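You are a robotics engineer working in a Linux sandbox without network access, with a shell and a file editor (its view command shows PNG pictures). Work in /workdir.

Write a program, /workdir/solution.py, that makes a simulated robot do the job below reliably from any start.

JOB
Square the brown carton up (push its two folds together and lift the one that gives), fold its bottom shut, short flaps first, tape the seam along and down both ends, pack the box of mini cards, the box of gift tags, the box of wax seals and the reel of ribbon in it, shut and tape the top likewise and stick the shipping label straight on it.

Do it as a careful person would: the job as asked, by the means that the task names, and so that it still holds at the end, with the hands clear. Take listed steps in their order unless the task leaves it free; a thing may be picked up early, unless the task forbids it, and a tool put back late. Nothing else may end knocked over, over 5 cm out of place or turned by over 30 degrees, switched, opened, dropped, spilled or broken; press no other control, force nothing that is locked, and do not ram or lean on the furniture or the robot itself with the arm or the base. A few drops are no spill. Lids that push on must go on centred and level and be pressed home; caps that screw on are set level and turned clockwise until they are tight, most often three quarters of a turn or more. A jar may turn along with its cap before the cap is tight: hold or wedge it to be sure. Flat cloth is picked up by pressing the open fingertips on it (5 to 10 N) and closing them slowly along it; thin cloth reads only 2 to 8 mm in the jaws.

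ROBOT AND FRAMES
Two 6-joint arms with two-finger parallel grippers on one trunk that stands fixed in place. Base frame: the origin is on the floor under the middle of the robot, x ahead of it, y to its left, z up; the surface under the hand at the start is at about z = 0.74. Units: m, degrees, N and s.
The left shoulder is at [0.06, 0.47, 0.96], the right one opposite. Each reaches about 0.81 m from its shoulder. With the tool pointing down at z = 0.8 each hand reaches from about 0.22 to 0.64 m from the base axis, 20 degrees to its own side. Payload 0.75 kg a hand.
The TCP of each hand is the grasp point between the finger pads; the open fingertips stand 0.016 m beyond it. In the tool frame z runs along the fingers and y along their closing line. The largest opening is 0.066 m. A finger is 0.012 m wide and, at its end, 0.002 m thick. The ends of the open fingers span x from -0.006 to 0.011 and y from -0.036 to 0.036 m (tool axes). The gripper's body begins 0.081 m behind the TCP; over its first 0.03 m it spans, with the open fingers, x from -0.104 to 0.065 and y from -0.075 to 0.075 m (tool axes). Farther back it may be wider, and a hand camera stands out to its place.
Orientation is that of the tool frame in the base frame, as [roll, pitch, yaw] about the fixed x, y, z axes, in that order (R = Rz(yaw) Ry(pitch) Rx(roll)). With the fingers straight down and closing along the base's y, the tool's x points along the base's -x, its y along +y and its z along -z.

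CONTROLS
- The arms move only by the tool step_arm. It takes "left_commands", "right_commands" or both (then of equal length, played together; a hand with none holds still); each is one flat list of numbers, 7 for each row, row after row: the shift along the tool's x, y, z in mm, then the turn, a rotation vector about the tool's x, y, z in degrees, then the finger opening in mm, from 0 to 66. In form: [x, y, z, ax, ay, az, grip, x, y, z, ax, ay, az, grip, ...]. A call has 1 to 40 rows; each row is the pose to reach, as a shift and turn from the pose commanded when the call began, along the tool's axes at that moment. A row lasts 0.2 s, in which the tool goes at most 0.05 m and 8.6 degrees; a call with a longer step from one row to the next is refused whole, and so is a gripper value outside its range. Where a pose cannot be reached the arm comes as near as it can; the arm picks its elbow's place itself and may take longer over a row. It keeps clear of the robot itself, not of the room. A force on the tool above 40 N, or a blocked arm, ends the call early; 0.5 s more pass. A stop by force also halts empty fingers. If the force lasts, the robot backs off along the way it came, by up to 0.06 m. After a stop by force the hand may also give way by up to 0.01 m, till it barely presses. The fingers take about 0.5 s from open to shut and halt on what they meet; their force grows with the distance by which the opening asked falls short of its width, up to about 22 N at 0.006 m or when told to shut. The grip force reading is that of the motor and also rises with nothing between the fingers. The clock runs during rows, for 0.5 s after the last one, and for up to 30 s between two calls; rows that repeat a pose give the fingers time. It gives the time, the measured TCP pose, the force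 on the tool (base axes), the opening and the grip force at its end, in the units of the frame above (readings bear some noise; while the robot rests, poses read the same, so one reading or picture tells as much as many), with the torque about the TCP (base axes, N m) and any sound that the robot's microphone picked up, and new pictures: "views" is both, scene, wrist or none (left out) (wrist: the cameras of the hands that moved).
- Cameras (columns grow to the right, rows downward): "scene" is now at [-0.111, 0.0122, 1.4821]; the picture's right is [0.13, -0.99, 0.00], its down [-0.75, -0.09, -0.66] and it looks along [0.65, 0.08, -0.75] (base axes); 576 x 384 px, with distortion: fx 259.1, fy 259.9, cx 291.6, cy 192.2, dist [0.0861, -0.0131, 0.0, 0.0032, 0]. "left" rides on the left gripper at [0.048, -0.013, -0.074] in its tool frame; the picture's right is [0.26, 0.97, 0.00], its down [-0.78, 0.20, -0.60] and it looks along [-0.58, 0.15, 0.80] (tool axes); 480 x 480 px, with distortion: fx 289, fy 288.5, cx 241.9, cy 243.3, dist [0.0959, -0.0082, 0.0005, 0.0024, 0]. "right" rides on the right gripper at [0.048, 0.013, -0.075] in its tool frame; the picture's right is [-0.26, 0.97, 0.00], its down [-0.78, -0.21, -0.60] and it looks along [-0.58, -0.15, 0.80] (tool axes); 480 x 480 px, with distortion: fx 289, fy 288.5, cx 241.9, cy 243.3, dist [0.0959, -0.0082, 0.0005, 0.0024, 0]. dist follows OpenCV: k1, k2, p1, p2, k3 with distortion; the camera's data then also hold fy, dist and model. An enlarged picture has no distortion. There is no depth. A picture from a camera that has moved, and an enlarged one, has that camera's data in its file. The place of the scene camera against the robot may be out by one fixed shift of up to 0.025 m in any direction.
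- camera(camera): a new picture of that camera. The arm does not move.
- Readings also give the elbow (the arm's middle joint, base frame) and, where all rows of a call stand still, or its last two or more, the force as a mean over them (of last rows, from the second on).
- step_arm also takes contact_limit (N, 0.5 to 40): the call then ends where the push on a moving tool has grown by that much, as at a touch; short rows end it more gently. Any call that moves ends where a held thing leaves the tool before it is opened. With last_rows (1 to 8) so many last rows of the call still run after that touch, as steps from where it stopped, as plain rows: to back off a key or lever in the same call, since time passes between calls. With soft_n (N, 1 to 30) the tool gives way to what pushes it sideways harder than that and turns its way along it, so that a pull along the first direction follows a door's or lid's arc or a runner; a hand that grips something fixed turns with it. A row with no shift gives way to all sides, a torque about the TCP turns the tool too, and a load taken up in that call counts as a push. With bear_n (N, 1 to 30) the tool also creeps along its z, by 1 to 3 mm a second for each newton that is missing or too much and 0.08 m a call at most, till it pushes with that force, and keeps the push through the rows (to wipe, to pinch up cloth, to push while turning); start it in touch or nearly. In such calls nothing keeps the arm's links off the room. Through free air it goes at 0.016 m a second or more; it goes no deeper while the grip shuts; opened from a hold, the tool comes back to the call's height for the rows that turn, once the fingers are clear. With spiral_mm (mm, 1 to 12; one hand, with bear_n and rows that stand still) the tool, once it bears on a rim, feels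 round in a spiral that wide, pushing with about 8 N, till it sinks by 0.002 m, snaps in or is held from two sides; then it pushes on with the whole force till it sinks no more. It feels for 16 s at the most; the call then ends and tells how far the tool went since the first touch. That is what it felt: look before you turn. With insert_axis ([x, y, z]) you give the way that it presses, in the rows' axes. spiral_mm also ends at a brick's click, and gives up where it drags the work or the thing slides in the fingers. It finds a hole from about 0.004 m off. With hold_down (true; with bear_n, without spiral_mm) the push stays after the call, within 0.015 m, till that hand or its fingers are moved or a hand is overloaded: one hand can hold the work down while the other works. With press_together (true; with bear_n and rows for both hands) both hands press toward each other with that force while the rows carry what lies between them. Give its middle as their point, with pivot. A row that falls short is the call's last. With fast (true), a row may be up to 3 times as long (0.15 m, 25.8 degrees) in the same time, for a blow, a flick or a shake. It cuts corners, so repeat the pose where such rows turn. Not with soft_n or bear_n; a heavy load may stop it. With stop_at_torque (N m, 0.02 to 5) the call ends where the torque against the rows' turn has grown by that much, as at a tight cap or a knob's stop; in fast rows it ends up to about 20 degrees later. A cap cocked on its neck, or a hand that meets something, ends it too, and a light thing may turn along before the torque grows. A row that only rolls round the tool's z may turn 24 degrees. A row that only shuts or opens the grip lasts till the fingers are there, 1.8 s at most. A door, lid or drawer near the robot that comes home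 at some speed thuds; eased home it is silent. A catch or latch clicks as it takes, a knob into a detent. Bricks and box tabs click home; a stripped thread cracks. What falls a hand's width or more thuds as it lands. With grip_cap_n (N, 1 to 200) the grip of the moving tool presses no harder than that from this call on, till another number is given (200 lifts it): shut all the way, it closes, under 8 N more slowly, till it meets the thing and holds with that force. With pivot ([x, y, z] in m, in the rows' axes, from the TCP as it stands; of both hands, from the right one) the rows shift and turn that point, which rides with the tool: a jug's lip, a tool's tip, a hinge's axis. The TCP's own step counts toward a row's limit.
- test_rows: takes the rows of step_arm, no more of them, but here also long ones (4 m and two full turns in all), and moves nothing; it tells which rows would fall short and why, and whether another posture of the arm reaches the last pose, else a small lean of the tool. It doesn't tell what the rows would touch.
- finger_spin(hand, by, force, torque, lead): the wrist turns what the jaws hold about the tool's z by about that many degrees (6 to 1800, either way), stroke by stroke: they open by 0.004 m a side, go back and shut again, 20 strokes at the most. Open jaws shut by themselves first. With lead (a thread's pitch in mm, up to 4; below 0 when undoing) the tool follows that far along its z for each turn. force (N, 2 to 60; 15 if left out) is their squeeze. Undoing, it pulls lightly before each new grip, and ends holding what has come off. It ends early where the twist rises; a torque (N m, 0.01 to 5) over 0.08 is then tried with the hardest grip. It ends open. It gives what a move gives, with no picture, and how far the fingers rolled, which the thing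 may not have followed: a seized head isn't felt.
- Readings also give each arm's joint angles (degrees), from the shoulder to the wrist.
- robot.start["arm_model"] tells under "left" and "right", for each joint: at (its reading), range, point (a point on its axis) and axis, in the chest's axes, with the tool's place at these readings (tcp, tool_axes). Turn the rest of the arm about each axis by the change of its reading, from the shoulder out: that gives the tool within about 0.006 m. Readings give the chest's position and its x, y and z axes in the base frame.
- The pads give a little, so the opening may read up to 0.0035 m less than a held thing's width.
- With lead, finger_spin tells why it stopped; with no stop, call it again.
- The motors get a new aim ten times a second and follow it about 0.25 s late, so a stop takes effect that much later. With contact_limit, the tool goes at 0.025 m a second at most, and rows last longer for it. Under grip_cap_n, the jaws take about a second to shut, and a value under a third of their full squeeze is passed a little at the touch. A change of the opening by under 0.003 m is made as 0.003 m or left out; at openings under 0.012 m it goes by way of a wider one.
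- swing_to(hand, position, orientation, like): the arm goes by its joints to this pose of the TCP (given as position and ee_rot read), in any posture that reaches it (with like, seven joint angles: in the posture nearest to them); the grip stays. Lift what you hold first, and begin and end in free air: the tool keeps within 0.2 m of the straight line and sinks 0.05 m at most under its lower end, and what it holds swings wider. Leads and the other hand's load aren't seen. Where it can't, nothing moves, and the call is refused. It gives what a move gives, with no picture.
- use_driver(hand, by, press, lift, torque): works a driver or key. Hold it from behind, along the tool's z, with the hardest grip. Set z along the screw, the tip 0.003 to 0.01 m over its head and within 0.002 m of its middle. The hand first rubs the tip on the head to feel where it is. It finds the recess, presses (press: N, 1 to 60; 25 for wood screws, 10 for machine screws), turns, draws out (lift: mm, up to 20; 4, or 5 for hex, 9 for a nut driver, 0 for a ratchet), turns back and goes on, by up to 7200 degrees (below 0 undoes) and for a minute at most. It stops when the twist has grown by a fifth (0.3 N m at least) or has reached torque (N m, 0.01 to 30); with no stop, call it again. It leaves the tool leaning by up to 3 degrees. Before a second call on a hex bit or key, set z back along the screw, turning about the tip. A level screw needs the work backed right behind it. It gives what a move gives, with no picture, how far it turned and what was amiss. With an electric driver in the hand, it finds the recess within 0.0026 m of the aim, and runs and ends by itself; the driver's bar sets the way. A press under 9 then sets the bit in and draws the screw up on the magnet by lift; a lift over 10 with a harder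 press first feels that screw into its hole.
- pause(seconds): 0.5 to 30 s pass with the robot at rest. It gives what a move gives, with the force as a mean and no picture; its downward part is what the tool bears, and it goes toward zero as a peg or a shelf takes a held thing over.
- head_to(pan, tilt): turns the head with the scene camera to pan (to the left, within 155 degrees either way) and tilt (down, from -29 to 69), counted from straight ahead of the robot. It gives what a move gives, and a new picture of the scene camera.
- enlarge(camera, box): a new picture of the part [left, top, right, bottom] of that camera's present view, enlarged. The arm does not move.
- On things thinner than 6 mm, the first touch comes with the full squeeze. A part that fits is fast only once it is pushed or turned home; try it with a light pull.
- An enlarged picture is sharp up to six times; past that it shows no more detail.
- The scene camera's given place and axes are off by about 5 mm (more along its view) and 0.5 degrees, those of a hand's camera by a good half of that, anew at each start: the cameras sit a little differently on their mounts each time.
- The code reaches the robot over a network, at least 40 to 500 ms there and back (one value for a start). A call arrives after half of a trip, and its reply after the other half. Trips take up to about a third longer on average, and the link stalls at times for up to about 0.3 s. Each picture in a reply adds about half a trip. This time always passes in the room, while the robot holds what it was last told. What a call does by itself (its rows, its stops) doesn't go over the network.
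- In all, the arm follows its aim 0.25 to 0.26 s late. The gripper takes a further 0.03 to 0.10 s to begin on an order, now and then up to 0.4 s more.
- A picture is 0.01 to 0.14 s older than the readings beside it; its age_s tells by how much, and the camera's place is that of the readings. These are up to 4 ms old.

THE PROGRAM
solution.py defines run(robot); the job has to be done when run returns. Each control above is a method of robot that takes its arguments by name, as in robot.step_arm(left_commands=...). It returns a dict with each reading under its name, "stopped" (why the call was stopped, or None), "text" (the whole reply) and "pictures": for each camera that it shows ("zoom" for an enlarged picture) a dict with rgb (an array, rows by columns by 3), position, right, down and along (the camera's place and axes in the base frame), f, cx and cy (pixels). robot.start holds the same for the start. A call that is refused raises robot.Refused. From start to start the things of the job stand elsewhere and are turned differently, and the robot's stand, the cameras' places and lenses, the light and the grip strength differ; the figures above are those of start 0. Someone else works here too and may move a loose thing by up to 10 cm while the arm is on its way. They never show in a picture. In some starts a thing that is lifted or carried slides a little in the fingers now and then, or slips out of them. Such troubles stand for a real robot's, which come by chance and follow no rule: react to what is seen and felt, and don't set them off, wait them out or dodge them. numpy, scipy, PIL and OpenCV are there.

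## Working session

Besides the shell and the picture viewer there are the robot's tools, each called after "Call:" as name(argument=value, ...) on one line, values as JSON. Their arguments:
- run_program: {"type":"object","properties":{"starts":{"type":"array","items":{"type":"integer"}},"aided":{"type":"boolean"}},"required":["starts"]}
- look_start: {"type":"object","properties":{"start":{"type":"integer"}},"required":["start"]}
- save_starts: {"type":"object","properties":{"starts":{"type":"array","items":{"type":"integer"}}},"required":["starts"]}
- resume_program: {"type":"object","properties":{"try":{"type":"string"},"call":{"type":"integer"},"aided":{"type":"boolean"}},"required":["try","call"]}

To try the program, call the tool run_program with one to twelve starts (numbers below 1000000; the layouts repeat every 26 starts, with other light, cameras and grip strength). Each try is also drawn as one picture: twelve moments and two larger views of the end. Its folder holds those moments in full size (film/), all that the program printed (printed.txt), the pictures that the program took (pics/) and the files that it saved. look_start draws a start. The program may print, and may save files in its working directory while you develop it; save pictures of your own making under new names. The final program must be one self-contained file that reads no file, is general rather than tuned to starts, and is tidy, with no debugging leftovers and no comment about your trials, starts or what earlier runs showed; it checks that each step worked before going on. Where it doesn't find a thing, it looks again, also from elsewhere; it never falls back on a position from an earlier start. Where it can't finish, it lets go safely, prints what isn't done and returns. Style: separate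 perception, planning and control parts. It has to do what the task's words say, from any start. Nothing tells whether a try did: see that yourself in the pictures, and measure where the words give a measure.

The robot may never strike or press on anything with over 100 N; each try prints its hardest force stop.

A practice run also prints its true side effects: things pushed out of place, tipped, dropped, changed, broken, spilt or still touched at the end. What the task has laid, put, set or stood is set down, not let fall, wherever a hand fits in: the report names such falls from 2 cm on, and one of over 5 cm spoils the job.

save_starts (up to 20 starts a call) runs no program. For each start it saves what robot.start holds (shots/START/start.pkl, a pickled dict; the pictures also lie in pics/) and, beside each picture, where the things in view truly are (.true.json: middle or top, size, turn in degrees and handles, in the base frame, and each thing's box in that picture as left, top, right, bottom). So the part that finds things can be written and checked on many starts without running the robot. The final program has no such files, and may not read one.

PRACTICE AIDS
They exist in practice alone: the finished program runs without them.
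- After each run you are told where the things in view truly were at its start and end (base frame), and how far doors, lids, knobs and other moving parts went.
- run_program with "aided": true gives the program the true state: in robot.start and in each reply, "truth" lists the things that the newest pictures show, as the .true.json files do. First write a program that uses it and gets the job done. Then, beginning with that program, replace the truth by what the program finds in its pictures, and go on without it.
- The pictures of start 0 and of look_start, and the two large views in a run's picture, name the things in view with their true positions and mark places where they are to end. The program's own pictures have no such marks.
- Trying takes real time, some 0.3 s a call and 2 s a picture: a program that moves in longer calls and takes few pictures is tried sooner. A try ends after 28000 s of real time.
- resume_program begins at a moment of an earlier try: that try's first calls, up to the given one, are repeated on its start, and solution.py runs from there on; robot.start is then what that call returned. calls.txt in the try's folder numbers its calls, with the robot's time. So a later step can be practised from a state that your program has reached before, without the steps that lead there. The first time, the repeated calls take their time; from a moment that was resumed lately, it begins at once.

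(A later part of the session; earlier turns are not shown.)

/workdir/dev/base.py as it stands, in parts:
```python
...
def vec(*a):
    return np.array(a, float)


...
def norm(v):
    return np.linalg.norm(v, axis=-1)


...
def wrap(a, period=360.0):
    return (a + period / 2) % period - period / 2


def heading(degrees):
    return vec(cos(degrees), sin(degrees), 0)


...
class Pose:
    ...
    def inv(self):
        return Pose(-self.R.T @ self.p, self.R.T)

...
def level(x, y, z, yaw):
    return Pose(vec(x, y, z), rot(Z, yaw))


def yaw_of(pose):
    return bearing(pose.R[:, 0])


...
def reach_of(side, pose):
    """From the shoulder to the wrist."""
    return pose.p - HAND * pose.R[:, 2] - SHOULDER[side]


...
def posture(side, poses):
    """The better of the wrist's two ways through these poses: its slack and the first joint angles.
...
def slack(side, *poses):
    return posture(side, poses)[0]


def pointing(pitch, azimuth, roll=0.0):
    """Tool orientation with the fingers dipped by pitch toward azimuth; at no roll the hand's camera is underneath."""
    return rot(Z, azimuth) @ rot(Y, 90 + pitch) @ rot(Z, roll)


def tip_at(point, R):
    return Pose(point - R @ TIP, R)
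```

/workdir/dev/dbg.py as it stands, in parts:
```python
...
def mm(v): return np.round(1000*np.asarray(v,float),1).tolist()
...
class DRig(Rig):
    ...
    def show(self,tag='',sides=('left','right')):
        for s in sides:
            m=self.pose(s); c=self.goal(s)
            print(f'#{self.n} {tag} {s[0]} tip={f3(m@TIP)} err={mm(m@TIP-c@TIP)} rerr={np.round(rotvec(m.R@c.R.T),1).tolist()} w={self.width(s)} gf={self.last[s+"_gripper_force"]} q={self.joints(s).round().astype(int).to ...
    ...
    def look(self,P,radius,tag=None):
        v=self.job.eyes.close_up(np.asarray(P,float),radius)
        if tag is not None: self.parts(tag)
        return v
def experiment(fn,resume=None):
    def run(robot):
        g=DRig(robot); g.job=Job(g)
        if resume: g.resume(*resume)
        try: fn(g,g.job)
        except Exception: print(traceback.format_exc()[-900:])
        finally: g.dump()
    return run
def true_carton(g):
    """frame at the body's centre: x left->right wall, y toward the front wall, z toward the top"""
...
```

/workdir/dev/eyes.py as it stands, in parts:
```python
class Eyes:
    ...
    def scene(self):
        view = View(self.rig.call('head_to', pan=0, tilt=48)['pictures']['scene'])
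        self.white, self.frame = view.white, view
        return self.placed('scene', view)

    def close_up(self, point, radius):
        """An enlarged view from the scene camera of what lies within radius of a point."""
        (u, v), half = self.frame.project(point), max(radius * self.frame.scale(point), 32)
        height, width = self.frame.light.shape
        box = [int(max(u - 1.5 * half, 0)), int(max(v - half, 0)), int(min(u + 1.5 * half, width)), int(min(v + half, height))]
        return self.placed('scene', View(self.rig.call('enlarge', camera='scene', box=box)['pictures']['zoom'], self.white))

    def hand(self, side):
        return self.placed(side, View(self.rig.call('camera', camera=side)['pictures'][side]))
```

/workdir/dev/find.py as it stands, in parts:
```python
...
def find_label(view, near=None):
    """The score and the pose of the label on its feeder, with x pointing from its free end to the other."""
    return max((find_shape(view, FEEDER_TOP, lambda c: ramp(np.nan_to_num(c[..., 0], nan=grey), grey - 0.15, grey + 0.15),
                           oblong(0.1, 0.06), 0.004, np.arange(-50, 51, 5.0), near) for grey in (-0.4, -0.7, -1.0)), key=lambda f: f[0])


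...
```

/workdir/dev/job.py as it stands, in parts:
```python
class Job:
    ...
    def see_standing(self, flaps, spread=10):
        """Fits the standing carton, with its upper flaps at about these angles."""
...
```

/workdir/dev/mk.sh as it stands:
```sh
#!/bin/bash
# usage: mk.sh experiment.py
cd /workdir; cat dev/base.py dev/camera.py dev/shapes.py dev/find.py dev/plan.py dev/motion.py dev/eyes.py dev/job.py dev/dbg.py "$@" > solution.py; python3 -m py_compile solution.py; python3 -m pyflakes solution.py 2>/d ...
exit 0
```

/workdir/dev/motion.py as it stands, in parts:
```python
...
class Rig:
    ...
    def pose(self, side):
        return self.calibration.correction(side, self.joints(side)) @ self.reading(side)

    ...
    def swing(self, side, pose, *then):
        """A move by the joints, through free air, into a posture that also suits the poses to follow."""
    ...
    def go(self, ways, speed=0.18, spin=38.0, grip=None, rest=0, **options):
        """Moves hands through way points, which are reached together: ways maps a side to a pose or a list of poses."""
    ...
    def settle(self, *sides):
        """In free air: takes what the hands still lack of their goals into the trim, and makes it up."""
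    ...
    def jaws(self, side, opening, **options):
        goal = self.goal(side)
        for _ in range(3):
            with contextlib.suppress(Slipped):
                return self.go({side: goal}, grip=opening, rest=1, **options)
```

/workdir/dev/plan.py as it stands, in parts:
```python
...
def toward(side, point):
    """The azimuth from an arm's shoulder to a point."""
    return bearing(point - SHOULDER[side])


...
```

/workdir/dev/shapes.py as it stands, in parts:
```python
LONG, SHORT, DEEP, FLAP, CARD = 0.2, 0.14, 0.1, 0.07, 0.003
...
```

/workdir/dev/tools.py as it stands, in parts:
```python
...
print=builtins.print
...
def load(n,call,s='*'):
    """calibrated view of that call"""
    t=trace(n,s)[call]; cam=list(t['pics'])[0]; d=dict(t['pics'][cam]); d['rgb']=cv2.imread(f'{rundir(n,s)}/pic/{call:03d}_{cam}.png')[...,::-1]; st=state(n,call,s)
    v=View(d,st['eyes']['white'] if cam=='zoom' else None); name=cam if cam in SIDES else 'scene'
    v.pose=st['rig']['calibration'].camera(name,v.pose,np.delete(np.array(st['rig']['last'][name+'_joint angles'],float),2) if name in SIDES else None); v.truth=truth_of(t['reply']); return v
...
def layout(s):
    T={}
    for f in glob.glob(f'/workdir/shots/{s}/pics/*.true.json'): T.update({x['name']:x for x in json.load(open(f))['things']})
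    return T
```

```bash
cd /workdir; cat dev/camera.py dev/shapes.py dev/find.py
```

```text
class View:
    """A picture with its camera; light, warm and tint are its colours, counted from the table's white."""

    def __init__(self, picture, white=None):
        self.rgb = np.asarray(picture['rgb'])
        axes = np.column_stack([picture['right'], picture['down'], picture['along']])
        self.pose = Pose(picture['position'], Rotation.from_matrix(axes).as_matrix())
        self.K = np.array([[picture['f'], 0, picture['cx']], [0, picture.get('fy', picture['f']), picture['cy']], [0, 0, 1]])
        self.dist = np.array(picture.get('dist', np.zeros(5)), float)
        r, g, b = cv2.split(np.log(cv2.GaussianBlur(self.rgb.astype(np.float32), (0, 0), 0.7) + 3))
        self.colours = np.dstack([(r + g + b) / 3, r - b, g - (r + b) / 2])
        self.white = self.table_white() if white is None else white
        self.colours -= self.white
        self.light, self.warm, self.tint = cv2.split(self.colours)

    def table_white(self):
        grid = np.stack(np.meshgrid(np.linspace(0.28, 0.7, 40), np.linspace(-0.45, 0.45, 60), [TABLE]), -1)
        seen = self.sample(self.colours, self.project(grid.reshape(-1, 3)))
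        seen = seen[np.isfinite(seen[:, 0])]
        return np.median(seen[seen[:, 0] >= np.percentile(seen[:, 0], 60)], 0) if len(seen) > 20 else np.float32([5.3, 0, 0])

    @staticmethod
    def sample(image, pixels):
        px = np.asarray(pixels, np.float32)
        where = (px[..., 1].ravel(), px[..., 0].ravel())
        planes = [map_coordinates(p, where, order=1, cval=np.nan) for p in np.moveaxis(np.atleast_3d(image), 2, 0)]
        return np.stack(planes, -1).reshape(px.shape[:-1] + image.shape[2:])

    def project(self, points):
        P = self.pose.inv() @ np.asarray(points, float)
        depth = np.maximum(P[..., 2], 1e-4)
        x, y = P[..., 0] / depth, P[..., 1] / depth
        k1, k2, p1, p2, k3 = self.dist
        r2 = np.minimum(x * x + y * y, 4.0)
        gain = 1 + r2 * (k1 + r2 * (k2 + r2 * k3))
        u = x * gain + 2 * p1 * x * y + p2 * (r2 + 2 * x * x)
        v = y * gain + p1 * (r2 + 2 * y * y) + 2 * p2 * x * y
        return np.stack([self.K[0, 0] * u + self.K[0, 2], self.K[1, 1] * v + self.K[1, 2]], -1)

    def rays(self, pixels):
        px = np.asarray(pixels, float)
        xy = cv2.undistortPoints(px.reshape(-1, 1, 2), self.K, self.dist).reshape(-1, 2)
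        d = np.column_stack([xy, np.ones(len(xy))]) @ self.pose.R.T
        return (d / np.linalg.norm(d, axis=1, keepdims=True)).reshape(px.shape[:-1] + (3,))

    def on_plane(self, pixels, point, normal=Z):
        d = self.rays(pixels)
        return self.pose.p + d * (((point - self.pose.p) @ normal) / (d @ normal))[..., None]

    def at_height(self, pixels, z):
        return self.on_plane(pixels, z * Z)

    def scale(self, points):
        """Pixels to the metre at these points."""
        return self.K[0, 0] / np.maximum((np.asarray(points) - self.pose.p) @ self.pose.R[:, 2], 0.02)


def card_like(colours):
    """How much each colour looks like brown card or the tape on it, from 0 to 1."""
    light, warm, tint = np.moveaxis(np.nan_to_num(colours), -1, 0)
    return ramp(warm, 0.12, 0.40) * ramp(np.abs(tint - 0.03), 0.16, 0.10) * ramp(light, -2.0, -1.6)


def table_like(colours):
    light, warm, tint = np.moveaxis(np.nan_to_num(colours, nan=-2), -1, 0)
    return ramp(np.abs(warm), 0.25, 0.12) * ramp(np.abs(tint), 0.12, 0.06) * ramp(light, -0.7, -0.4)


def hue_like(colours, hue, strength):
    """How much each colour is of this hue (degrees; red-brown 0, green 90, blue 180) and at least about this strong."""
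    light, warm, tint = np.moveaxis(np.nan_to_num(colours), -1, 0)
    off = np.abs(wrap(np.degrees(np.arctan2(1.155 * tint, warm)) - hue))
    return ramp(np.hypot(warm, 1.155 * tint), 0.5 * strength, 1.5 * strength) * ramp(off, 24, 14) * ramp(light, -2.2, -1.8)


LONG, SHORT, DEEP, FLAP, CARD = 0.2, 0.14, 0.1, 0.07, 0.003
WIDEST = 135.0
SHORT_FLAP, LONG_FLAP = {'left': 3, 'right': 1}, {'left': 0, 'right': 2}


class Carton:
    """The carton: x runs along the long walls, y to the front wall, z to the top. Flap angles count inward."""

    def __init__(self, pose, corner=90.0, bottom=(0, 0, 0, 0), top=(0, 0, 0, 0)):
        self.pose, self.corner, self.bottom, self.top = pose, corner, np.array(bottom, float), np.array(top, float)

    def faces(self):
        """The outer faces of the four walls, bottom flaps and top flaps, each as a corner and two edges."""
        across = heading(-self.corner)
        faces = np.zeros((3, 4, 3, 3))
        walls = ((X, -SHORT / 2 * across, LONG), (across, LONG / 2 * X, SHORT),
                 (-X, SHORT / 2 * across, LONG), (-across, -LONG / 2 * X, SHORT))
        for i, (along, middle, length) in enumerate(walls):
            out = np.cross(Z, along)
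            hinge, width, flap = (DEEP / 2, 0.198, 0.0705) if length == LONG else (DEEP / 2 - CARD, 0.134, 0.072)
            faces[0, i] = middle + CARD * out - (length / 2 + 0.002) * along - hinge * Z, (length + 0.004) * along, 2 * hinge * Z
            for k, (end, fold) in enumerate(((-Z, self.bottom[i]), (Z, self.top[i]))):
                c, s = np.cos(np.radians(fold)), np.sin(np.radians(fold))
                root = middle + CARD * (c * out + max(s, 0) * end) + hinge * end
                faces[k + 1, i] = root - width / 2 * along, width * along, flap * (c * end - s * out)
        faces = faces.reshape(12, 3, 3) @ self.pose.R.T
        faces[:, 0] += self.pose.p
        return faces


def cast(faces, origin, rays):
    """For each ray the nearest face that it meets (-1 for none) and its distance."""
    corner, u, v = faces.transpose(1, 0, 2)
    normal = np.cross(u, v)
    duals = np.linalg.inv(np.stack([u, v, normal], -1))
    far = ((corner - origin) * normal).sum(1) / (rays @ normal.T + 1e-15)
    a, b = (((origin - corner) * d).sum(1) + far * (rays @ d.T) for d in (duals[:, 0], duals[:, 1]))
    far = np.where((far > 0) & (a >= 0) & (a <= 1) & (b >= 0) & (b <= 1), far, 9.0)
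    nearest = far.min(1)
    return np.where(nearest < 9, far.argmin(1), -1), nearest


def rim(faces, count=12):
    """Points round the edges of the faces, with the edges' directions and their faces' numbers."""
    t = (np.arange(count) + 0.7) / (count + 0.4)
    a, b = np.concatenate([t, t, 0 * t, 0 * t + 1]), np.concatenate([0 * t, 0 * t + 1, t, t])
    points = faces[:, None, 0] + a[:, None] * faces[:, None, 1] + b[:, None] * faces[:, None, 2]
    return points.reshape(-1, 3), np.repeat(faces[:, 1:], 2 * count, 1).reshape(-1, 3), np.repeat(np.arange(len(faces)), 4 * count)


def match_edges(view, faces, reach):
    """Looks across each visible edge of the card for the edge in the picture, up to reach (m) away."""
    points, ways, owner = rim(faces)
    px, scale = view.project(points), view.scale(points)
    tangent = view.project(points + 0.01 * ways) - px
    tangent /= np.linalg.norm(tangent, axis=1, keepdims=True) + 1e-9
    normal = tangent[:, ::-1] * [1, -1]
    distance = np.linalg.norm(points - view.pose.p, axis=1)
    sides = [cast(faces, view.pose.p, view.rays(px + s * 0.003 * scale[:, None] * normal)) for s in (-1, 1)]
    (face_a, _), (face_b, _) = sides
    open_view = cast(faces, view.pose.p, (points - view.pose.p) / distance[:, None])[1] > distance - 0.004
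    planes = np.cross(faces[:, 1], faces[:, 2])
    planes /= np.linalg.norm(planes, axis=1, keepdims=True)
    outline = (face_a < 0) != (face_b < 0)
    bend = (face_a >= 0) & (face_b >= 0) & ((np.abs((planes[face_a] * planes[face_b]).sum(1)) < 0.85)
                                            | (np.abs(sides[0][1] - sides[1][1]) > 0.03) & (face_a != face_b))
    inside = (px > 3).all(1) & (px < np.array(view.light.shape[::-1]) - 4).all(1)
    use = np.flatnonzero(open_view & inside & (outline | bend) & ((face_a == owner) | (face_b == owner)))
    normal = np.where((face_a < 0)[:, None], -normal, normal)[use]
    step = np.maximum(0.5, reach * scale[use] / 14)
    offsets = np.arange(-17, 18) * step[:, None]
    grid = px[use, None, None] + offsets[..., None, None] * normal[:, None, None] \
        + np.arange(-2, 3)[:, None] * (0.0012 * scale[use, None] * tangent[use])[:, None, None]
    strip = view.sample(view.colours, grid).mean(2)
    card, light = card_like(strip), np.nan_to_num(strip[..., 0], nan=-3)
    before, after = (lambda a: (a[:, :-6] + a[:, 1:-5] + a[:, 2:-4]) / 3), (lambda a: (a[:, 4:-2] + a[:, 5:-1] + a[:, 6:]) / 3)
    outer = (before(card) - after(card)) * ramp(light[:, 6:], -1.1, -0.8)
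    inner = np.tanh(np.abs(before(light) - after(light)) / 0.25) * np.minimum(before(card), after(card))
    score = np.where(outline[use, None], outer, inner) * (1 - 0.3 * np.linspace(-1, 1, 29) ** 2)
    near = np.abs(np.arange(29) - score.argmax(1)[:, None]) <= 3
    peak = near * np.maximum(score - 0.6 * score.max(1, keepdims=True), 0) + 1e-9 * near
    found = (peak * offsets[:, 3:-3]).sum(1) / peak.sum(1)
    weight = ramp(score.max(1), 0.12, 0.5) * np.where(outline[use], 1.0, 0.6)
    return use, normal, px[use] + found[:, None] * normal, weight, scale[use]


def fit_faces(views, build, start, spread, reaches=(0.02, 0.012, 0.007, 0.004)):
    """Varies the numbers of build until its faces lie on the card's edges. Returns them and the share of edge that fits."""
    start, spread = np.array(start, float), np.array(spread, float)
    x = start.copy()
    for reach in reaches:
        matches = [match_edges(view, build(x), reach) for view in views]

        def misses(x):
            points = rim(build(x))[0]
            return np.concatenate([((view.project(points[use]) - px) * normal).sum(1) / scale
                                   for view, (use, normal, px, _, scale) in zip(views, matches)])

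        weight = np.concatenate([m[3] for m in matches])
        slopes = np.column_stack([(misses(x + 0.01 * s) - misses(x - 0.01 * s)) / 0.02 for s in np.diag(spread)])
        miss, move = misses(x), np.zeros(len(x))
        for width in np.geomspace(reach, reach / 5, 6):
            w = weight / (1 + ((miss + slopes @ move) / width) ** 2) ** 2 / 0.004 ** 2
            move = np.linalg.solve(slopes.T @ (w[:, None] * slopes) + np.eye(len(x)), (start - x) / spread - slopes.T @ (w * miss))
        x = x + move * spread
    fits = (weight > 0.2) & (np.abs(misses(x)) < 0.0025)
    return x, fits.sum() / max(len(fits), 1)


GOODS = {  # size, inset of the top's coloured border, hue, least colour strength
    'box of mini cards': (vec(0.095, 0.056, 0.034), 0.0078, 27, 0.16),
    'box of gift tags': (vec(0.085, 0.046, 0.028), 0.0065, -54, 0.12),
    'box of wax seals': (vec(0.060, 0.050, 0.030), 0.0060, 178, 0.16),
    'reel of ribbon': (vec(0.054, 0.054, 0.028), 0.0035, -36, 0.55)}
REEL = 'reel of ribbon'
ROLL, HANDLE, ROLLER = vec(0.036, 0.0075, 0), vec(-0.089, -0.019, 0), vec(0.1415, -0.0505, 0)
GUN_HEIGHT, FEEDER_TOP = TABLE + 0.029, TABLE + 0.075


def ground_map(view, z, step, middle=(0.52, 0.0), half=(0.34, 0.66)):
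    """The view as a map of the plane at height z: its points and their colours."""
    xs, ys = (m + np.arange(-h, h, step) for m, h in zip(middle, half))
    grid = np.stack(np.meshgrid(xs, ys, [z], indexing='ij'), -1)[:, :, 0]
    return grid, view.sample(view.colours, view.project(grid))


def oblong(length, width):
    return lambda x, y: np.maximum(np.abs(x) - length / 2, np.abs(y) - width / 2)


def disc(radius):
    return lambda x, y: np.hypot(x, y) - radius


def best_match(grid, likeness, shape, ring, turns):
    """Where on a map a shape stands out most from the ring round it: the score and the pose."""
    step = grid[1, 0, 0] - grid[0, 0, 0]
    n = int(np.hypot(1 - shape(1.0, 0.0) + ring, 1 - shape(0.0, 1.0) + ring) / step) + 1
    x, y = np.mgrid[-n:n + 1, -n:n + 1] * step
    found = []
    for turn in turns:
        out = shape(x * cos(turn) + y * sin(turn), y * cos(turn) - x * sin(turn))
        inside = ramp(out, step / 2, -step / 2)
        around = (1 - inside) * ramp(out, ring + step / 2, ring - step / 2)
        inside = inside * (out > -1.5 * ring)
        score = cv2.filter2D(likeness.astype(np.float32), -1, inside / inside.sum() - around / around.sum(),
                             borderType=cv2.BORDER_CONSTANT)
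        at = np.unravel_index(score.argmax(), score.shape)
        found.append((score[at], level(*grid[at], turn)))
    return max(found, key=lambda f: f[0])


def find_shape(view, z, likeness, shape, ring, turns, near=None):
    """A coarse search of the table, or of the place near, and a fine one."""
    area = {} if near is None else dict(middle=near[:2], half=(0.17, 0.17))
    grid, colours = ground_map(view, z, 0.002, **area)
    _, pose = best_match(grid, likeness(colours), shape, ring, turns)
    grid, colours = ground_map(view, z, 0.0007, pose.p[:2], (0.075, 0.075))
    return best_match(grid, likeness(colours), shape, ring, yaw_of(pose) + np.arange(-4, 4.1, 1.0) if len(turns) > 1 else turns)


def find_good(view, name, floor=TABLE, near=None):
    """The score and the pose of the middle of a good's top."""
    size, border, hue, strength = GOODS[name]
    if name == REEL:
        return find_shape(view, floor + size[2], lambda c: hue_like(c, hue, strength), disc(size[0] / 2 - border), border, [0], near)
    return find_shape(view, floor + size[2], lambda c: -hue_like(c, hue, strength), oblong(*(size[:2] - 2 * border)), border,
                      np.arange(-90, 90, 6.0), near)


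def find_label(view, near=None):
    """The score and the pose of the label on its feeder, with x pointing from its free end to the other."""
    return max((find_shape(view, FEEDER_TOP, lambda c: ramp(np.nan_to_num(c[..., 0], nan=grey), grey - 0.15, grey + 0.15),
                           oblong(0.1, 0.06), 0.004, np.arange(-50, 51, 5.0), near) for grey in (-0.4, -0.7, -1.0)), key=lambda f: f[0])


def find_gun(view, near=None):
    """The score and the pose of the lying tape gun, from the blue core of its roll and its blue handle."""
    def blue(colours):
        return hue_like(colours, 178, 0.4)

    score, core = find_shape(view, GUN_HEIGHT + 0.025, lambda c: (blue(c) - hue_like(c, 3, 0.45)) / 2, disc(0.0375), 0.012, [0], near)
    grid, colours = ground_map(view, GUN_HEIGHT, 0.001, core.p[:2], (0.24, 0.24))
    span = norm(grid[..., :2] - core.p[:2])
    count, labels, stats, centres = cv2.connectedComponentsWithStats(np.uint8((blue(colours) > 0.5) & (span > 0.085) & (span < 0.17)))
    if count < 2:
        return 0.0, core
    handle = grid[labels == 1 + stats[1:, cv2.CC_STAT_AREA].argmax()]
    out = np.median(span[labels == 1 + stats[1:, cv2.CC_STAT_AREA].argmax()])
    yaw = bearing(core.p - handle.mean(0)) - np.degrees(np.arcsin((ROLL - HANDLE)[1] / out))
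    return score * min(1.0, len(handle) / 1500), level(*core.p[:2], GUN_HEIGHT, yaw) @ Pose(-ROLL)


def grip_on_gun(angle, along=-0.085, up=-0.005):
    """The hand on the gun's handle, in the gun's frame; the angle counts from the handle toward the roll's axis."""
    return Pose(vec(along, HANDLE[1], up), tool_axes(vec(cos(angle), 0, sin(angle)), y=Y))


def fit_held_gun(view, hand):
    """How the gun sits between the fingers, from the outlines of its handle and roll: the score and the grip's numbers."""
    turns = np.arange(0, 360, 10)
    roll = np.array([ROLL + 0.055 * heading(a) + z * Z for a in turns for z in (-0.024, 0.024)])
    handle = HANDLE + np.array(list(itertools.product((-1, 1), repeat=3))) * (0.064, 0.0105, 0.015)
    blue, orange = hue_like(view.colours, 178, 0.3), hue_like(view.colours, 0, 0.75)
    hidden = ramp(view.light, -1.0, -1.4) * (1 - blue) * (1 - orange)
    parts = [(handle, np.cumsum(2 * blue - 1 + hidden, 1)), (roll, np.cumsum(2 * orange - 1 + blue + hidden, 1))]

    def score(grip):
        gun, total = hand @ grip_on_gun(*grip).inv(), 0.0
        for points, sums in parts:
            hull = cv2.convexHull(np.float32(view.project(gun @ points)))[:, 0].astype(float)
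            step = np.roll(hull, -1, 0) - hull
            line = (hull[:, None] + np.linspace(0.01, 0.99, 50)[:, None] * step[:, None]) - (0.5, 0)
            total += map_coordinates(sums, (line[..., 1], line[..., 0]), order=1, mode='nearest').mean(1) @ step[:, 1]
        return total / view.scale(gun.p) ** 2 / 0.013

    start, unit_step = vec(max(range(0, 100, 4), key=lambda angle: score((angle,))), -0.085, -0.005), vec(3, 0.006, 0.006)
    fit = minimize(lambda x: -score(start + x * unit_step), np.zeros(3), method='Nelder-Mead',
                   options=dict(initial_simplex=np.vstack([np.zeros(3), np.eye(3)]), xatol=0.02, fatol=1e-4))
    return -fit.fun, start + fit.x * unit_step


def flat_carton(x, y, yaw):
    """The flat carton with its middle there and its back wall toward yaw."""
    way = heading(yaw)
    return Carton(Pose(vec(x, y, TABLE + 0.0052), np.column_stack([way, -Z, np.cross(Z, way)])), 2.0)


def find_flat(view):
    """Middle and direction of the flat carton, to half a turn, or None."""
    grid, colours = ground_map(view, TABLE + 0.008, 0.006)
    score, pose = best_match(grid, card_like(colours) - table_like(colours), oblong(LONG + SHORT, DEEP + 2 * FLAP), 0.03,
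                             np.arange(-90, 90, 5.0))
    return vec(*pose.p[:2], yaw_of(pose)) if score > 1.0 else None


def fit_flat(view, place):
    """Refines the flat carton's place, and tells its two ends apart by the slots between the upper flaps."""
    def build(x):
        return flat_carton(*x).faces()

    def slots(x):
        across = np.concatenate([np.linspace(0.06, 0.11, 12), -np.linspace(0.06, 0.11, 12)])
        points = np.stack(np.meshgrid((SHORT - LONG) / 2 + np.linspace(-0.014, 0.014, 29), across, [0]), -1)[:, :, 0]
        light = view.sample(view.light, view.project(level(x[0], x[1], TABLE + 0.009, x[2]) @ points))
        return np.nanmedian(np.nanmedian(light, 1) - np.nanmin(light, 1))

    fits = [fit_faces([view], build, place + vec(0, 0, turn), (0.02, 0.02, 6)) for turn in (0, 180)]
    x, share = max(fits, key=lambda fit: slots(fit[0]))
    return vec(x[0], x[1], wrap(x[2])), share


def sight_flat(view, place):
    """Pairs points on the flat carton's edges, in its own frame, with the edges in a picture from an uncertain place."""
    carton = flat_carton(*place)

    def build(x):
        move = Pose(view.pose.p) @ nudge(x) @ Pose(-view.pose.p)
        return Carton(move @ carton.pose, carton.corner).faces()

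    fits = [fit_faces([view], build, np.zeros(6), (0.02, 0.02, 0.02, 5, 5, 5), reaches)
            for reaches in ((0.04, 0.025, 0.015, 0.008, 0.004, 0.003), (0.02, 0.012, 0.007, 0.004, 0.003))]
    x, share = max(fits, key=lambda fit: fit[1])
    use, normal, px, weight, scale = match_edges(view, build(x), 0.003)
    keep = weight > 0.2
    if share < 0.45 or keep.sum() < 30:
        return None
    return rim(Carton(Pose(np.zeros(3)), carton.corner).faces())[0][use][keep], normal[keep] / scale[keep, None], px[keep]


class Calibration:
    """The errors of the joints' zeros and of the cameras' mounts."""

    def __init__(self):
        self.zero = {s: np.zeros(6) for s in SIDES}
        self.mount = {camera: np.zeros(6) for camera in SIDES + ('scene',)}

    def correction(self, side, q):
        """The move from where a hand is read to where it is."""
        return chain(side, q + self.zero[side])[2] @ chain(side, q)[2].inv()

    def camera(self, name, pose, q):
        pose = pose @ nudge(self.mount[name])
        return self.correction(name, q) @ pose if name in SIDES else pose

    def fit(self, sights, place):
        """Sights are (camera, view, joints, edge pairs) of the flat carton. Returns its place and the typical miss."""
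        zero, mount = vec(1.0, 0.5, 0.5, 3, 1.2, 3), vec(0.002, 0.002, 0.005, 0.3, 0.3, 0.3)
        spread = np.concatenate([zero, zero, mount, mount, (0.015, 0.015, 0.015, 0.5, 0.5, 0.5, 0.05, 0.05, 5)])

        def misses(x):
            values = x * spread
            self.zero = dict(zip(SIDES, values[:12].reshape(2, 6)))
            self.mount = dict(zip(SIDES + ('scene',), values[12:30].reshape(3, 6)))
            carton, parts = flat_carton(*(place + values[30:])).pose, []
            for name, view, q, (points, normal, px) in sights:
                seen = view.pose @ self.camera(name, view.pose, q).inv() @ carton
                parts.append(((view.project(seen @ points) - px) * normal).sum(1) / 0.002)
            return np.concatenate(parts + [x])

        x = least_squares(misses, np.zeros(len(spread)), loss='soft_l1', f_scale=0.6, diff_step=None, max_nfev=25).x
        return place + (x * spread)[30:], 0.002 * np.median(np.abs(misses(x)[:-len(x)]))


def lying_carton(x, y, yaw, corner):
    """The opened carton lying on its front wall, whose middle is at x, y."""
    way = heading(yaw)
    middle = vec(x, y, TABLE + CARD) + SHORT / 2 * (cos(corner) * way + sin(corner) * Z)
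    return Carton(Pose(middle, np.column_stack([way, -Z, np.cross(Z, way)])), corner)


def standing_carton(upright, x, y, yaw, corner, *flaps):
    """The carton on its shut bottom, or else upside down on its open flaps; flaps are the angles of the upper four."""
    height = TABLE + DEEP / 2 + (CARD if upright else 0.0705)
    return Carton(level(x, y, height, yaw), corner, [90 * upright] * 4, flaps)
```

```bash
cd /workdir; ls out | head -50; ls runs | tail -5; cat shots/16/pics/*scene*.true.json | python3 -c "
import json,sys
d=json.load(sys.stdin)
for t in (d if isinstance(d,list) else d.get('things',d)):
    print(t)
" | cut -c1-330; cat dev/mm.py; cat dev/tools.py
```

```text
a.png
m.png
m1.png
076_start16
077_start16
078_start16
079_start16
080_start16
{'name': 'brown carton', 'centre': [0.44, 0.0, 0.741], 'size': [0.2, 0.1, 0.003], 'yaw': -90.0, 'tilt': 0, 'foot_top_z': [0.74, 0.743]}
{'name': 'box of mini cards', 'centre': [0.299, 0.243, 0.757], 'size': [0.095, 0.056, 0.034], 'yaw': -88.0, 'tilt': 0, 'foot_top_z': [0.74, 0.774], 'box': [214, 180, 251, 203]}
{'name': 'brown carton inside', 'top': [0.395, 0.0, 0.813], 'size': [0.188, 0.128], 'yaw': -90.0}
{'name': 'box of gift tags', 'centre': [0.345, 0.384, 0.754], 'size': [0.085, 0.046, 0.028], 'yaw': -103.0, 'tilt': 0, 'foot_top_z': [0.74, 0.768], 'box': [176, 163, 210, 187]}
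{'name': 'box of wax seals', 'centre': [0.606, 0.231, 0.755], 'size': [0.06, 0.05, 0.03], 'yaw': -131.0, 'tilt': 0, 'foot_top_z': [0.74, 0.77], 'box': [246, 111, 268, 132]}
{'name': 'reel of ribbon', 'centre': [0.492, 0.278, 0.754], 'size': [0.054, 0.054, 0.028], 'yaw': -41.0, 'tilt': 0, 'foot_top_z': [0.74, 0.768], 'box': [228, 135, 245, 153]}
{'name': 'shipping label', 'centre': [0.648, -0.27, 0.815], 'size': [0.06, 0.1, 0.0], 'yaw': -90.0, 'tilt': 0, 'foot_top_z': [0.814, 0.816], 'box': [393, 101, 414, 125]}
{'name': 'brown carton back bottom flap', 'centre': [0.355, -0.14, 0.75], 'handles': [[0.327, -0.172, 0.75]], 'moves': 'turns', 'axis': [0.0, -1.0, 0.0], 'pivot': [0.39, -0.14, 0.75], 'now': 0.0, 'shut_open': [90.0, 0.0], 'box': [326, 179, 392, 206]}
{'name': 'brown carton front bottom flap', 'centre': [0.355, 0.0, 0.741], 'handles': [[0.327, 0.032, 0.741]], 'moves': 'turns', 'axis': [0.0, 1.0, 0.0], 'pivot': [0.39, 0.0, 0.741], 'now': 0.0, 'shut_open': [90.0, 0.0], 'box': [282, 180, 344, 202]}
{'name': 'brown carton back wall', 'centre': [0.44, -0.14, 0.75], 'moves': 'turns', 'axis': [-1.0, 0.0, 0.0], 'pivot': [0.44, -0.24, 0.748], 'now': 178.0, 'shut_open': [90.0, 0.0], 'box': [326, 154, 393, 187]}
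{'name': 'brown carton left bottom flap', 'centre': [0.358, 0.03, 0.747], 'handles': [[0.331, 0.008, 0.748]], 'moves': 'turns', 'axis': [0.0, -1.0, 0.03], 'pivot': [0.393, 0.03, 0.747], 'now': 0.0, 'shut_open': [90.0, 0.0], 'box': [282, 174, 326, 197]}
{'name': 'brown carton left wall', 'centre': [0.44, 0.03, 0.747], 'moves': 'turns', 'axis': [-1.0, 0.0, 0.0], 'pivot': [0.44, -0.04, 0.748], 'now': 2.0, 'shut_open': [90.0, 0.0], 'box': [284, 152, 329, 178]}
{'name': 'brown carton back top flap', 'centre': [0.525, -0.14, 0.75], 'handles': [[0.553, -0.14, 0.75]], 'moves': 'turns', 'axis': [0.0, 1.0, 0.0], 'pivot': [0.49, -0.14, 0.75], 'now': 0.0, 'shut_open': [90.0, 0.0], 'box': [329, 139, 390, 161]}
{'name': 'brown carton front top flap', 'centre': [0.525, 0.0, 0.741], 'handles': [[0.553, 0.0, 0.741]], 'moves': 'turns', 'axis': [0.0, -1.0, 0.0], 'pivot': [0.49, 0.0, 0.741], 'now': 0.0, 'shut_open': [90.0, 0.0], 'box': [328, 141, 331, 155]}
{'name': 'brown carton left top flap', 'centre': [0.522, 0.03, 0.747], 'handles': [[0.549, 0.03, 0.747]], 'moves': 'turns', 'axis': [0.0, 1.0, -0.03], 'pivot': [0.486, 0.03, 0.747], 'now': 0.0, 'shut_open': [90.0, 0.0], 'box': [289, 137, 330, 155]}
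{'name': 'blue tape gun', 'centre': [0.474, -0.416, 0.769], 'size': [0.307, 0.125, 0.058], 'yaw': 10.0, 'tilt': 0, 'foot_top_z': [0.74, 0.798], 'handles': [[0.385, -0.449, 0.769]], 'box': [423, 124, 484, 212]}
#!/usr/bin/env python3
"""mm.py cols scale run item... : montage of pictures of a run (items: call numbers or globs)"""
import sys,glob,os
sys.path.insert(0,'/workdir/dev')
from PIL import Image, ImageDraw
cols=int(sys.argv[1]); sc=float(sys.argv[2]); run=sys.argv[3]
d=sorted(glob.glob('/workdir/runs/*'))[-1] if run=='-' else glob.glob(f'/workdir/runs/{int(run):03d}_*')[0]
ps=[]
allp=sorted(glob.glob(d+'/pic/*.png'))
for it in sys.argv[4:]:
    if it.isdigit(): ps+=sorted(glob.glob(f'{d}/pic/{int(it):03d}_*.png'))
    elif it[0]=='L': ps+=allp[-int(it[1:]):]
    elif '-' in it and it.replace('-','').isdigit():
        a,b=map(int,it.split('-')); ps+=[p for p in allp if a<=int(os.path.basename(p).split('_')[0])<=b]
    else: ps+=sorted(glob.glob(f'{d}/{it}'))
if not ps: print("no pictures"); sys.exit()
ims=[Image.open(p).convert('RGB') for p in ps]
h=int(384*sc); w=int(576*sc)
if all(i.width==i.height for i in ims): w=h=int(480*sc)
ims=[i.resize((min(w,int(i.width*h/i.height)),min(h,int(i.height*w/i.width))),Image.LANCZOS) for i in ims]
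M=Image.new('RGB',(w*cols,h*((len(ims)+cols-1)//cols)))
for k,i in enumerate(ims):
    M.paste(i,((k%cols)*w,(k//cols)*h)); ImageDraw.Draw(M).text(((k%cols)*w+3,(k//cols)*h+3),os.path.basename(ps[k]),fill=(255,0,0))
M.save('/workdir/out/m.png'); print(d,len(ims),M.size)
import sys,json,pickle,glob
exec(''.join(open('/workdir/dev/'+f+'.py').read() for f in ('base','camera','shapes','find','plan','motion','eyes','job','dbg')))
print=builtins.print
def load_png(path):
    d=json.load(open(path[:-4]+'.json')); d['rgb']=cv2.imread(path)[...,::-1]; return View(d)
def rundir(n,s='*'): return sorted(glob.glob(f'/workdir/runs/{n:03d}_start{s}'))[0]
def trace(n,s='*'): return {t['n']:t for t in pickle.load(open(rundir(n,s)+'/trace.pkl','rb'))}
def state(n,call,s='*'): return unpack(pickle.load(open(rundir(n,s)+'/state.pkl','rb'))[call])
def load(n,call,s='*'):
    """calibrated view of that call"""
    t=trace(n,s)[call]; cam=list(t['pics'])[0]; d=dict(t['pics'][cam]); d['rgb']=cv2.imread(f'{rundir(n,s)}/pic/{call:03d}_{cam}.png')[...,::-1]; st=state(n,call,s)
    v=View(d,st['eyes']['white'] if cam=='zoom' else None); name=cam if cam in SIDES else 'scene'
    v.pose=st['rig']['calibration'].camera(name,v.pose,np.delete(np.array(st['rig']['last'][name+'_joint angles'],float),2) if name in SIDES else None); v.truth=truth_of(t['reply']); return v
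def rectify(v,O,ex,ey,xr,yr,res=0.0004,grid=0.01):
    xs=np.arange(xr[0],xr[1],res); ys=np.arange(yr[1],yr[0],-res)
    P=O+xs[None,:,None]*ex+ys[:,None,None]*ey
    uv=v.project(P).astype(np.float32)
    im=cv2.remap(np.ascontiguousarray(v.rgb),uv[...,0],uv[...,1],cv2.INTER_CUBIC)
    if grid:
        for gx in np.arange(np.ceil(xr[0]/grid),xr[1]/grid):
            for gy in np.arange(np.ceil(yr[0]/grid),yr[1]/grid):
                u,w=int(round((gx*grid-xr[0])/res)),int(round((yr[1]-gy*grid)/res))
                big=gx%5==0 and gy%5==0
                cv2.circle(im,(u,w),2 if big else 0,(255,0,0) if big else (0,255,0),-1)
                if big: cv2.putText(im,f'{int(gx)},{int(gy)}',(u+2,w-2),0,0.35,(255,0,0))
    return im
def out(im,name='m'): cv2.imwrite(f'/workdir/out/{name}.png',np.ascontiguousarray(im[...,::-1]))
def draw(v,faces,im=None,col=(0,255,0),reach=0.004,k=1):
    im=np.ascontiguousarray(v.rgb).copy() if im is None else im
    if k!=1 and im.shape==v.rgb.shape: im=cv2.resize(im,None,fx=k,fy=k,interpolation=cv2.INTER_CUBIC)
    use,n,px,w,sc=match_edges(v,faces,reach); P=v.project(rim(faces)[0][use])
    for a,b,ww in zip(P,px,w):
        cv2.circle(im,tuple(np.round((a+.5)*k*4-2).astype(int)),5,col if ww>0.2 else (255,0,0),-1,cv2.LINE_AA,2)
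    return im
def dots(v,pts,im=None,col=(0,255,0)):
    im=np.ascontiguousarray(v.rgb).copy() if im is None else im
    for a in v.project(np.reshape(pts,(-1,3))): cv2.circle(im,tuple(np.round(a*4).clip(-1e5,1e5).astype(int)),5,col,-1,cv2.LINE_AA,2)
    return im
def sheet(ims,cols,name='m',size=None):
    size=size or ims[0].shape[1::-1]; ims=[cv2.resize(i,size,interpolation=cv2.INTER_AREA) for i in ims]; ims+=[0*ims[0]]*(-len(ims)%cols)
    out(np.vstack([np.hstack(ims[i:i+cols]) for i in range(0,len(ims),cols)]),name)
def layout(s):
    T={}
    for f in glob.glob(f'/workdir/shots/{s}/pics/*.true.json'): T.update({x['name']:x for x in json.load(open(f))['things']})
    return T
```

View /workdir/start0/pics/000_scene.png

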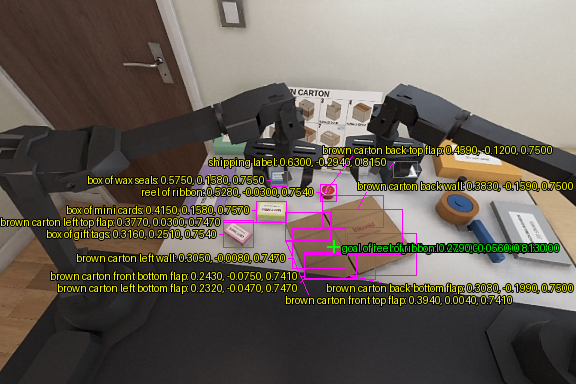

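```bash
cd /workdir; cat > /tmp/l1.py <<'E'
exec(open('/workdir/dev/tools.py').read())
for y,yaw in ((0,-50),(0.02,-55),(-0.02,-46)):
  rimp=level(0.352,y,0.843,yaw)
  for across in (0.037,-0.037):
    for pitch in (25,35):
      for roll in (90,-90):
        P=rimp@tip_at(vec(0.03,across,0.02),pointing(pitch,180,roll))
        print(y,yaw,across,pitch,roll,round(slack('right',P),1),posture('right',[P])[1].round(), round(norm(reach_of('right',P)),3))
for s in range(26):
    L=layout(s)['shipping label']; az=L['yaw']+90; c=np.array(L['centre'])
    o=[]
    for roll in (90,-90):
        P=[tip_at(c+k*heading(az),pointing(22,az,roll)) for k in (-0.03,-0.13)]
        o.append((round(slack('right',*P)),posture('right',P)[1].round().astype(int).tolist()))
    print(s,c[:2],az,o)
E
python3 /tmp/l1.py
```

```text
0 -50 0.037 25 90 10.9 [ 35.  59.  52.  65.  86. -21.] 0.568
0 -50 0.037 25 -90 12.2 [  35.   58.   55. -115.  -85.  -23.] 0.563
0 -50 0.037 35 90 14.4 [ 37.  56.  53.  56.  82. -17.] 0.567
0 -50 0.037 35 -90 15.7 [  36.   54.   55. -124.  -82.  -18.] 0.562
0 -50 -0.037 25 90 25.6 [ 34.  44.  82.  66.  80. -36.] 0.494
0 -50 -0.037 25 -90 26.4 [ 34.  44.  84.  66.  80. 144.] 0.489
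0 -50 -0.037 35 90 29.5 [ 36.  40.  82.  58.  75. -30.] 0.493
0 -50 -0.037 35 -90 30.3 [  36.   40.   84. -122.  -74.  -30.] 0.488
0.02 -55 0.037 25 90 12.9 [ 36.  57.  56.  67.  80. -21.] 0.56
0.02 -55 0.037 25 -90 14.1 [  36.   56.   59. -113.  -79.  -22.] 0.555
0.02 -55 0.037 35 90 16.0 [ 38.  54.  56.  57.  77. -15.] 0.561
0.02 -55 0.037 35 -90 17.2 [  38.   53.   58. -123.  -76.  -16.] 0.556
0.02 -55 -0.037 25 90 26.9 [ 36.  43.  85.  70.  74. -35.] 0.486
0.02 -55 -0.037 25 -90 27.6 [  36.   42.   86. -109.  -74.  -36.] 0.481
0.02 -55 -0.037 35 90 30.5 [ 38.  40.  84.  61.  69. -27.] 0.487
0.02 -55 -0.037 35 -90 31.3 [  38.   39.   86. -119.  -69.  -28.] 0.482
-0.02 -46 0.037 25 90 9.8 [ 33.  60.  50.  63.  91. -23.] 0.572
-0.02 -46 0.037 25 -90 11.2 [ 33.  59.  53.  63.  90. 156.] 0.567
-0.02 -46 0.037 35 90 13.8 [ 35.  56.  51.  54.  87. -19.] 0.569
-0.02 -46 0.037 35 -90 15.1 [  35.   55.   54. -126.  -86.  -20.] 0.564
-0.02 -46 -0.037 25 90 24.7 [ 32.  45.  80.  63.  85. -37.] 0.499
-0.02 -46 -0.037 25 -90 25.5 [ 32.  44.  82.  63.  84. 142.] 0.494
-0.02 -46 -0.037 35 90 29.0 [ 34.  41.  81.  55.  79. -32.] 0.496
-0.02 -46 -0.037 35 -90 27.8 [ 34.  40.  83.  55.  79. 147.] 0.491
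0 [ 0.63  -0.294] 8.0 [(32, [22, 38, 115, 20, -41, 80]), (32, [23, 38, 114, 22, -41, -101])]
1 [ 0.75  -0.328] 10.0 [(21, [12, 49, 87, 5, -24, 86]), (21, [13, 49, 87, 6, -24, -95])]
2 [ 0.729 -0.285] 26.0 [(21, [10, 49, 88, -33, -28, 114]), (22, [11, 48, 88, -32, -28, -67])]
3 [ 0.685 -0.349] -13.0 [(26, [23, 44, 98, 56, -41, 57]), (25, [24, 45, 97, 57, -41, -124])]
4 [ 0.605 -0.26 ] 3.0 [(32, [32, 38, 114, 39, -45, 71]), (32, [32, 38, 114, 41, -45, -109])]
5 [ 0.636 -0.347] 22.0 [(33, [5, 37, 116, -23, -42, 101]), (33, [6, 37, 116, -22, -43, -80])]
6 [ 0.499 -0.265] 11.0 [(24, [37, 30, 138, 28, -57, 84]), (24, [38, 30, 137, 30, -57, -97])]
7 [ 0.673 -0.206] 7.0 [(24, [31, 46, 94, 43, -34, 62]), (24, [32, 46, 93, 44, -34, -119])]
8 [ 0.648 -0.32 ] 0.0 [(31, [22, 39, 111, 33, -41, 73]), (31, [23, 39, 110, 34, -41, -108])]
9 [ 0.69  -0.204] 7.0 [(22, [30, 48, 89, 45, -32, 59]), (22, [31, 48, 89, 46, -32, -122])]
10 [ 0.673 -0.165] 6.0 [(21, [36, 49, 87, 56, -34, 52]), (21, [36, 49, 86, 57, -34, -129])]
11 [ 0.653 -0.311] -5.0 [(29, [26, 41, 106, 46, -42, 65]), (29, [27, 41, 106, 47, -42, -116])]
12 [ 0.648 -0.27 ] 0.0 [(29, [29, 41, 105, 44, -40, 66]), (28, [29, 42, 105, 45, -40, -115])]
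13 [ 0.686 -0.294] 0.0 [(26, [24, 44, 99, 40, -36, 65]), (26, [24, 44, 98, 41, -36, -115])]
14 [ 0.72  -0.295] 10.0 [(24, [17, 46, 93, 14, -28, 80]), (24, [18, 46, 93, 15, -28, -101])]
15 [ 0.705 -0.162] 4.0 [(16, [35, 54, 76, 64, -32, 42]), (16, [35, 54, 76, -114, 32, 41])]
16 [ 0.648 -0.27 ] 0.0 [(29, [29, 41, 105, 44, -40, 66]), (28, [29, 42, 105, 45, -40, -115])]
17 [ 0.742 -0.285] 18.0 [(21, [14, 49, 86, -10, -24, 98]), (21, [14, 49, 86, -9, -24, -83])]
18 [ 0.633 -0.239] 16.0 [(31, [25, 39, 110, 14, -38, 82]), (31, [26, 39, 110, 15, -38, -98])]
19 [ 0.75  -0.345] -22.0 [(14, [24, 56, 72, 82, -42, 32]), (14, [24, 56, 70, -97, 42, 31])]
20 [ 0.712 -0.267] 13.0 [(24, [19, 46, 93, 12, -28, 81]), (24, [20, 46, 93, 14, -28, -99])]
21 [ 0.741 -0.294] -8.0 [(18, [24, 52, 80, 64, -34, 44]), (17, [25, 53, 79, -115, 34, 43])]
22 [ 0.609 -0.114] 2.0 [(21, [47, 49, 88, 72, -44, 45]), (21, [48, 49, 87, -107, 44, 44])]
23 [ 0.598 -0.22 ] 0.0 [(30, [39, 40, 109, 54, -46, 63]), (30, [39, 40, 108, 55, -46, -118])]
24 [ 0.761 -0.335] 0.0 [(19, [16, 51, 82, 36, -25, 62]), (19, [16, 51, 82, 38, -25, -119])]
25 [ 0.628 -0.237] 0.0 [(29, [34, 41, 105, 50, -43, 63]), (28, [35, 42, 104, 52, -43, -118])]
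```

```bash
cd /workdir; cat > exp/a24.py <<'E'
def lab(g,J,tag=''):
    t=g.fresh.get('shipping label')
    if not t: print(tag,'label not in view'); return
    C,w=true_carton(g); top=level(*C.p[:2],J.rim.p[2]+CARD,yaw_of(C))
    print(f'#{g.n}',tag,'label in top',mm(top.inv()@np.array(t['centre'])),'yaw',round(wrap(t['yaw']+90-yaw_of(C),180),1),'tilt',t['tilt'],t['foot_top_z'],'in hand',mm(g.pose('right').inv()@np.array(t['centre'])),'carton',mm(C.p[:2]),round(yaw_of(C),1))
def main(g,J):
    J.eyes.scene(); g.look((0.78,0,0.85),0.13)
    J.see_standing((90,92,90,92),3)
    s,L=find_label(J.eyes.scene()); s,L=find_label(J.eyes.close_up(L.p,0.12),L.p); print(s,L,yaw_of(L),g.fresh['shipping label'])
    T=lambda s,h: L@tip_at(vec(s,0,h),pointing(22,0,90))
    rim=J.rim
    U=lambda s,h,pitch=25: rim@tip_at(vec(s,-0.037,h+CARD),pointing(pitch,180,90))
    a,b=T(-0.15,0.13),U(0.05,0.12)
    way=[a.toward(b,t) for t in np.linspace(0,1,7)]
    g.swing('right',T(-0.12,0.12),T(-0.03,0),*way,U(0.03,0)); g.go({'right':T(-0.08,0.012)},grip=24); g.settle('right'); J.eyes.hand('right')
    g.go({'right':T(-0.03,-0.003)},speed=0.05); g.show('at',['right'])
    g.jaws('right',0); g.show('shut',['right'])
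    g.go({'right':[T(-0.07,0.01),T(-0.13,0.04)]},speed=0.04); J.eyes.hand('right')
    g.go({'right':way},speed=0.12); g.go({'right':U(0.03,0.06)},speed=0.08); g.settle('right'); g.show('over',['right'])
    J.eyes.hand('right'); g.look(rim.p,0.14); lab(g,J,'hover')
run=experiment(main,('079_start16',464))
E
dev/mk.sh exp/a24.py
```

```text
(no output)
```

Call:
resume_program(try="079_start16", call=464, aided=true)

```text
start 16: the program ran to its end; ended at 802 s after 20 calls; force stops 0; side effects: order label is still touched; picture: runs/081_start16/film.png
truly, at the start (base frame, m): brown carton middle [0.44, 0.0, 0.741], turned -90.0 degrees; box of mini cards middle [0.299, 0.243, 0.757], turned -88.0 degrees; brown carton inside top [0.395, 0.0, 0.813], turned -90.0 degrees; box of gift tags middle [0.345, 0.384, 0.754], turned -103.0 degrees; box of wax seals middle [0.606, 0.231, 0.755], turned -131.0 degrees; reel of ribbon middle [0.492, 0.278, 0.754], turned -41.0 degrees; shipping label middle [0.648, -0.27, 0.815], turned -90.0 degrees; brown carton back bottom flap middle [0.355, -0.14, 0.75], turned to 0.0 degrees (shut 90.0, open 0.0); brown carton front bottom flap middle [0.355, 0.0, 0.741], turned to 0.0 degrees (shut 90.0, open 0.0); brown carton back wall middle [0.44, -0.14, 0.75], turned to 178.0 degrees (shut 90.0, open 0.0); brown carton left bottom flap middle [0.358, 0.03, 0.747], turned to 0.0 degrees (shut 90.0, open 0.0); brown carton left wall middle [0.44, 0.03, 0.747], turned to 2.0 degrees (shut 90.0, open 0.0); brown carton back top flap middle [0.525, -0.14, 0.75], turned to 0.0 degrees (shut 90.0, open 0.0); brown carton front top flap middle [0.525, 0.0, 0.741], turned to 0.0 degrees (shut 90.0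, open 0.0); brown carton left top flap middle [0.522, 0.03, 0.747], turned to 0.0 degrees (shut 90.0, open 0.0); blue tape gun middle [0.474, -0.416, 0.769], turned 10.0 degrees
truly, at the end (base frame, m): brown carton middle [0.414, 0.06, 0.791], turned -55.0 degrees; shipping label middle [0.33, -0.014, 0.888], turned 36.0 degrees; brown carton right top flap middle [0.395, -0.038, 0.838], turned to 89.7 degrees (shut 90.0, open 0.0); brown carton back top flap middle [0.329, -0.006, 0.841], turned to 90.0 degrees (shut 90.0, open 0.0); brown carton front top flap middle [0.385, 0.039, 0.841], turned to 89.8 degrees (shut 90.0, open 0.0); brown carton back wall middle [0.3, -0.026, 0.791], turned to 91.7 degrees (shut 90.0, open 0.0); brown carton right wall middle [0.416, -0.066, 0.791], turned to 88.3 degrees (shut 90.0, open 0.0); brown carton left top flap middle [0.32, 0.071, 0.837], turned to 91.7 degrees (shut 90.0, open 0.0); brown carton left wall middle [0.298, 0.1, 0.791], turned to 88.3 degrees (shut 90.0, open 0.0); label feeder middle [0.681, -0.27, 0.777], turned -90.0 degrees; blue tape gun middle [0.464, -0.434, 0.769], turned 14.0 degrees; carton leaflet middle [0.779, 0.08, 0.873], turned -90.0 degrees
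truly, parts that move: brown carton back bottom flap turns from 90 (shut) to 0 (open) degrees: 0 at the start, 0 to 0 on the way, 0 at the end; brown carton front bottom flap turns from 90 (shut) to 0 (open) degrees: 0 at the start, 0 to 0 on the way, 0 at the end; brown carton back wall turns from 90 (shut) to 0 (open) degrees: 178 at the start, 91.7 to 178 on the way, 91.7 at the end; brown carton left bottom flap turns from 90 (shut) to 0 (open) degrees: 0 at the start, 0 to 0 on the way, 0 at the end; brown carton left wall turns from 90 (shut) to 0 (open) degrees: 2 at the start, 2 to 88.3 on the way, 88.3 at the end; brown carton back top flap turns from 90 (shut) to 0 (open) degrees: 0 at the start, -46.6 to 90.4 on the way, 90 at the end; brown carton front top flap turns from 90 (shut) to 0 (open) degrees: 0 at the start, -46.3 to 89.8 on the way, 89.8 at the end; brown carton left top flap turns from 90 (shut) to 0 (open) degrees: 0 at the start, 0 to 91.9 on the way, 91.7 at the end
```

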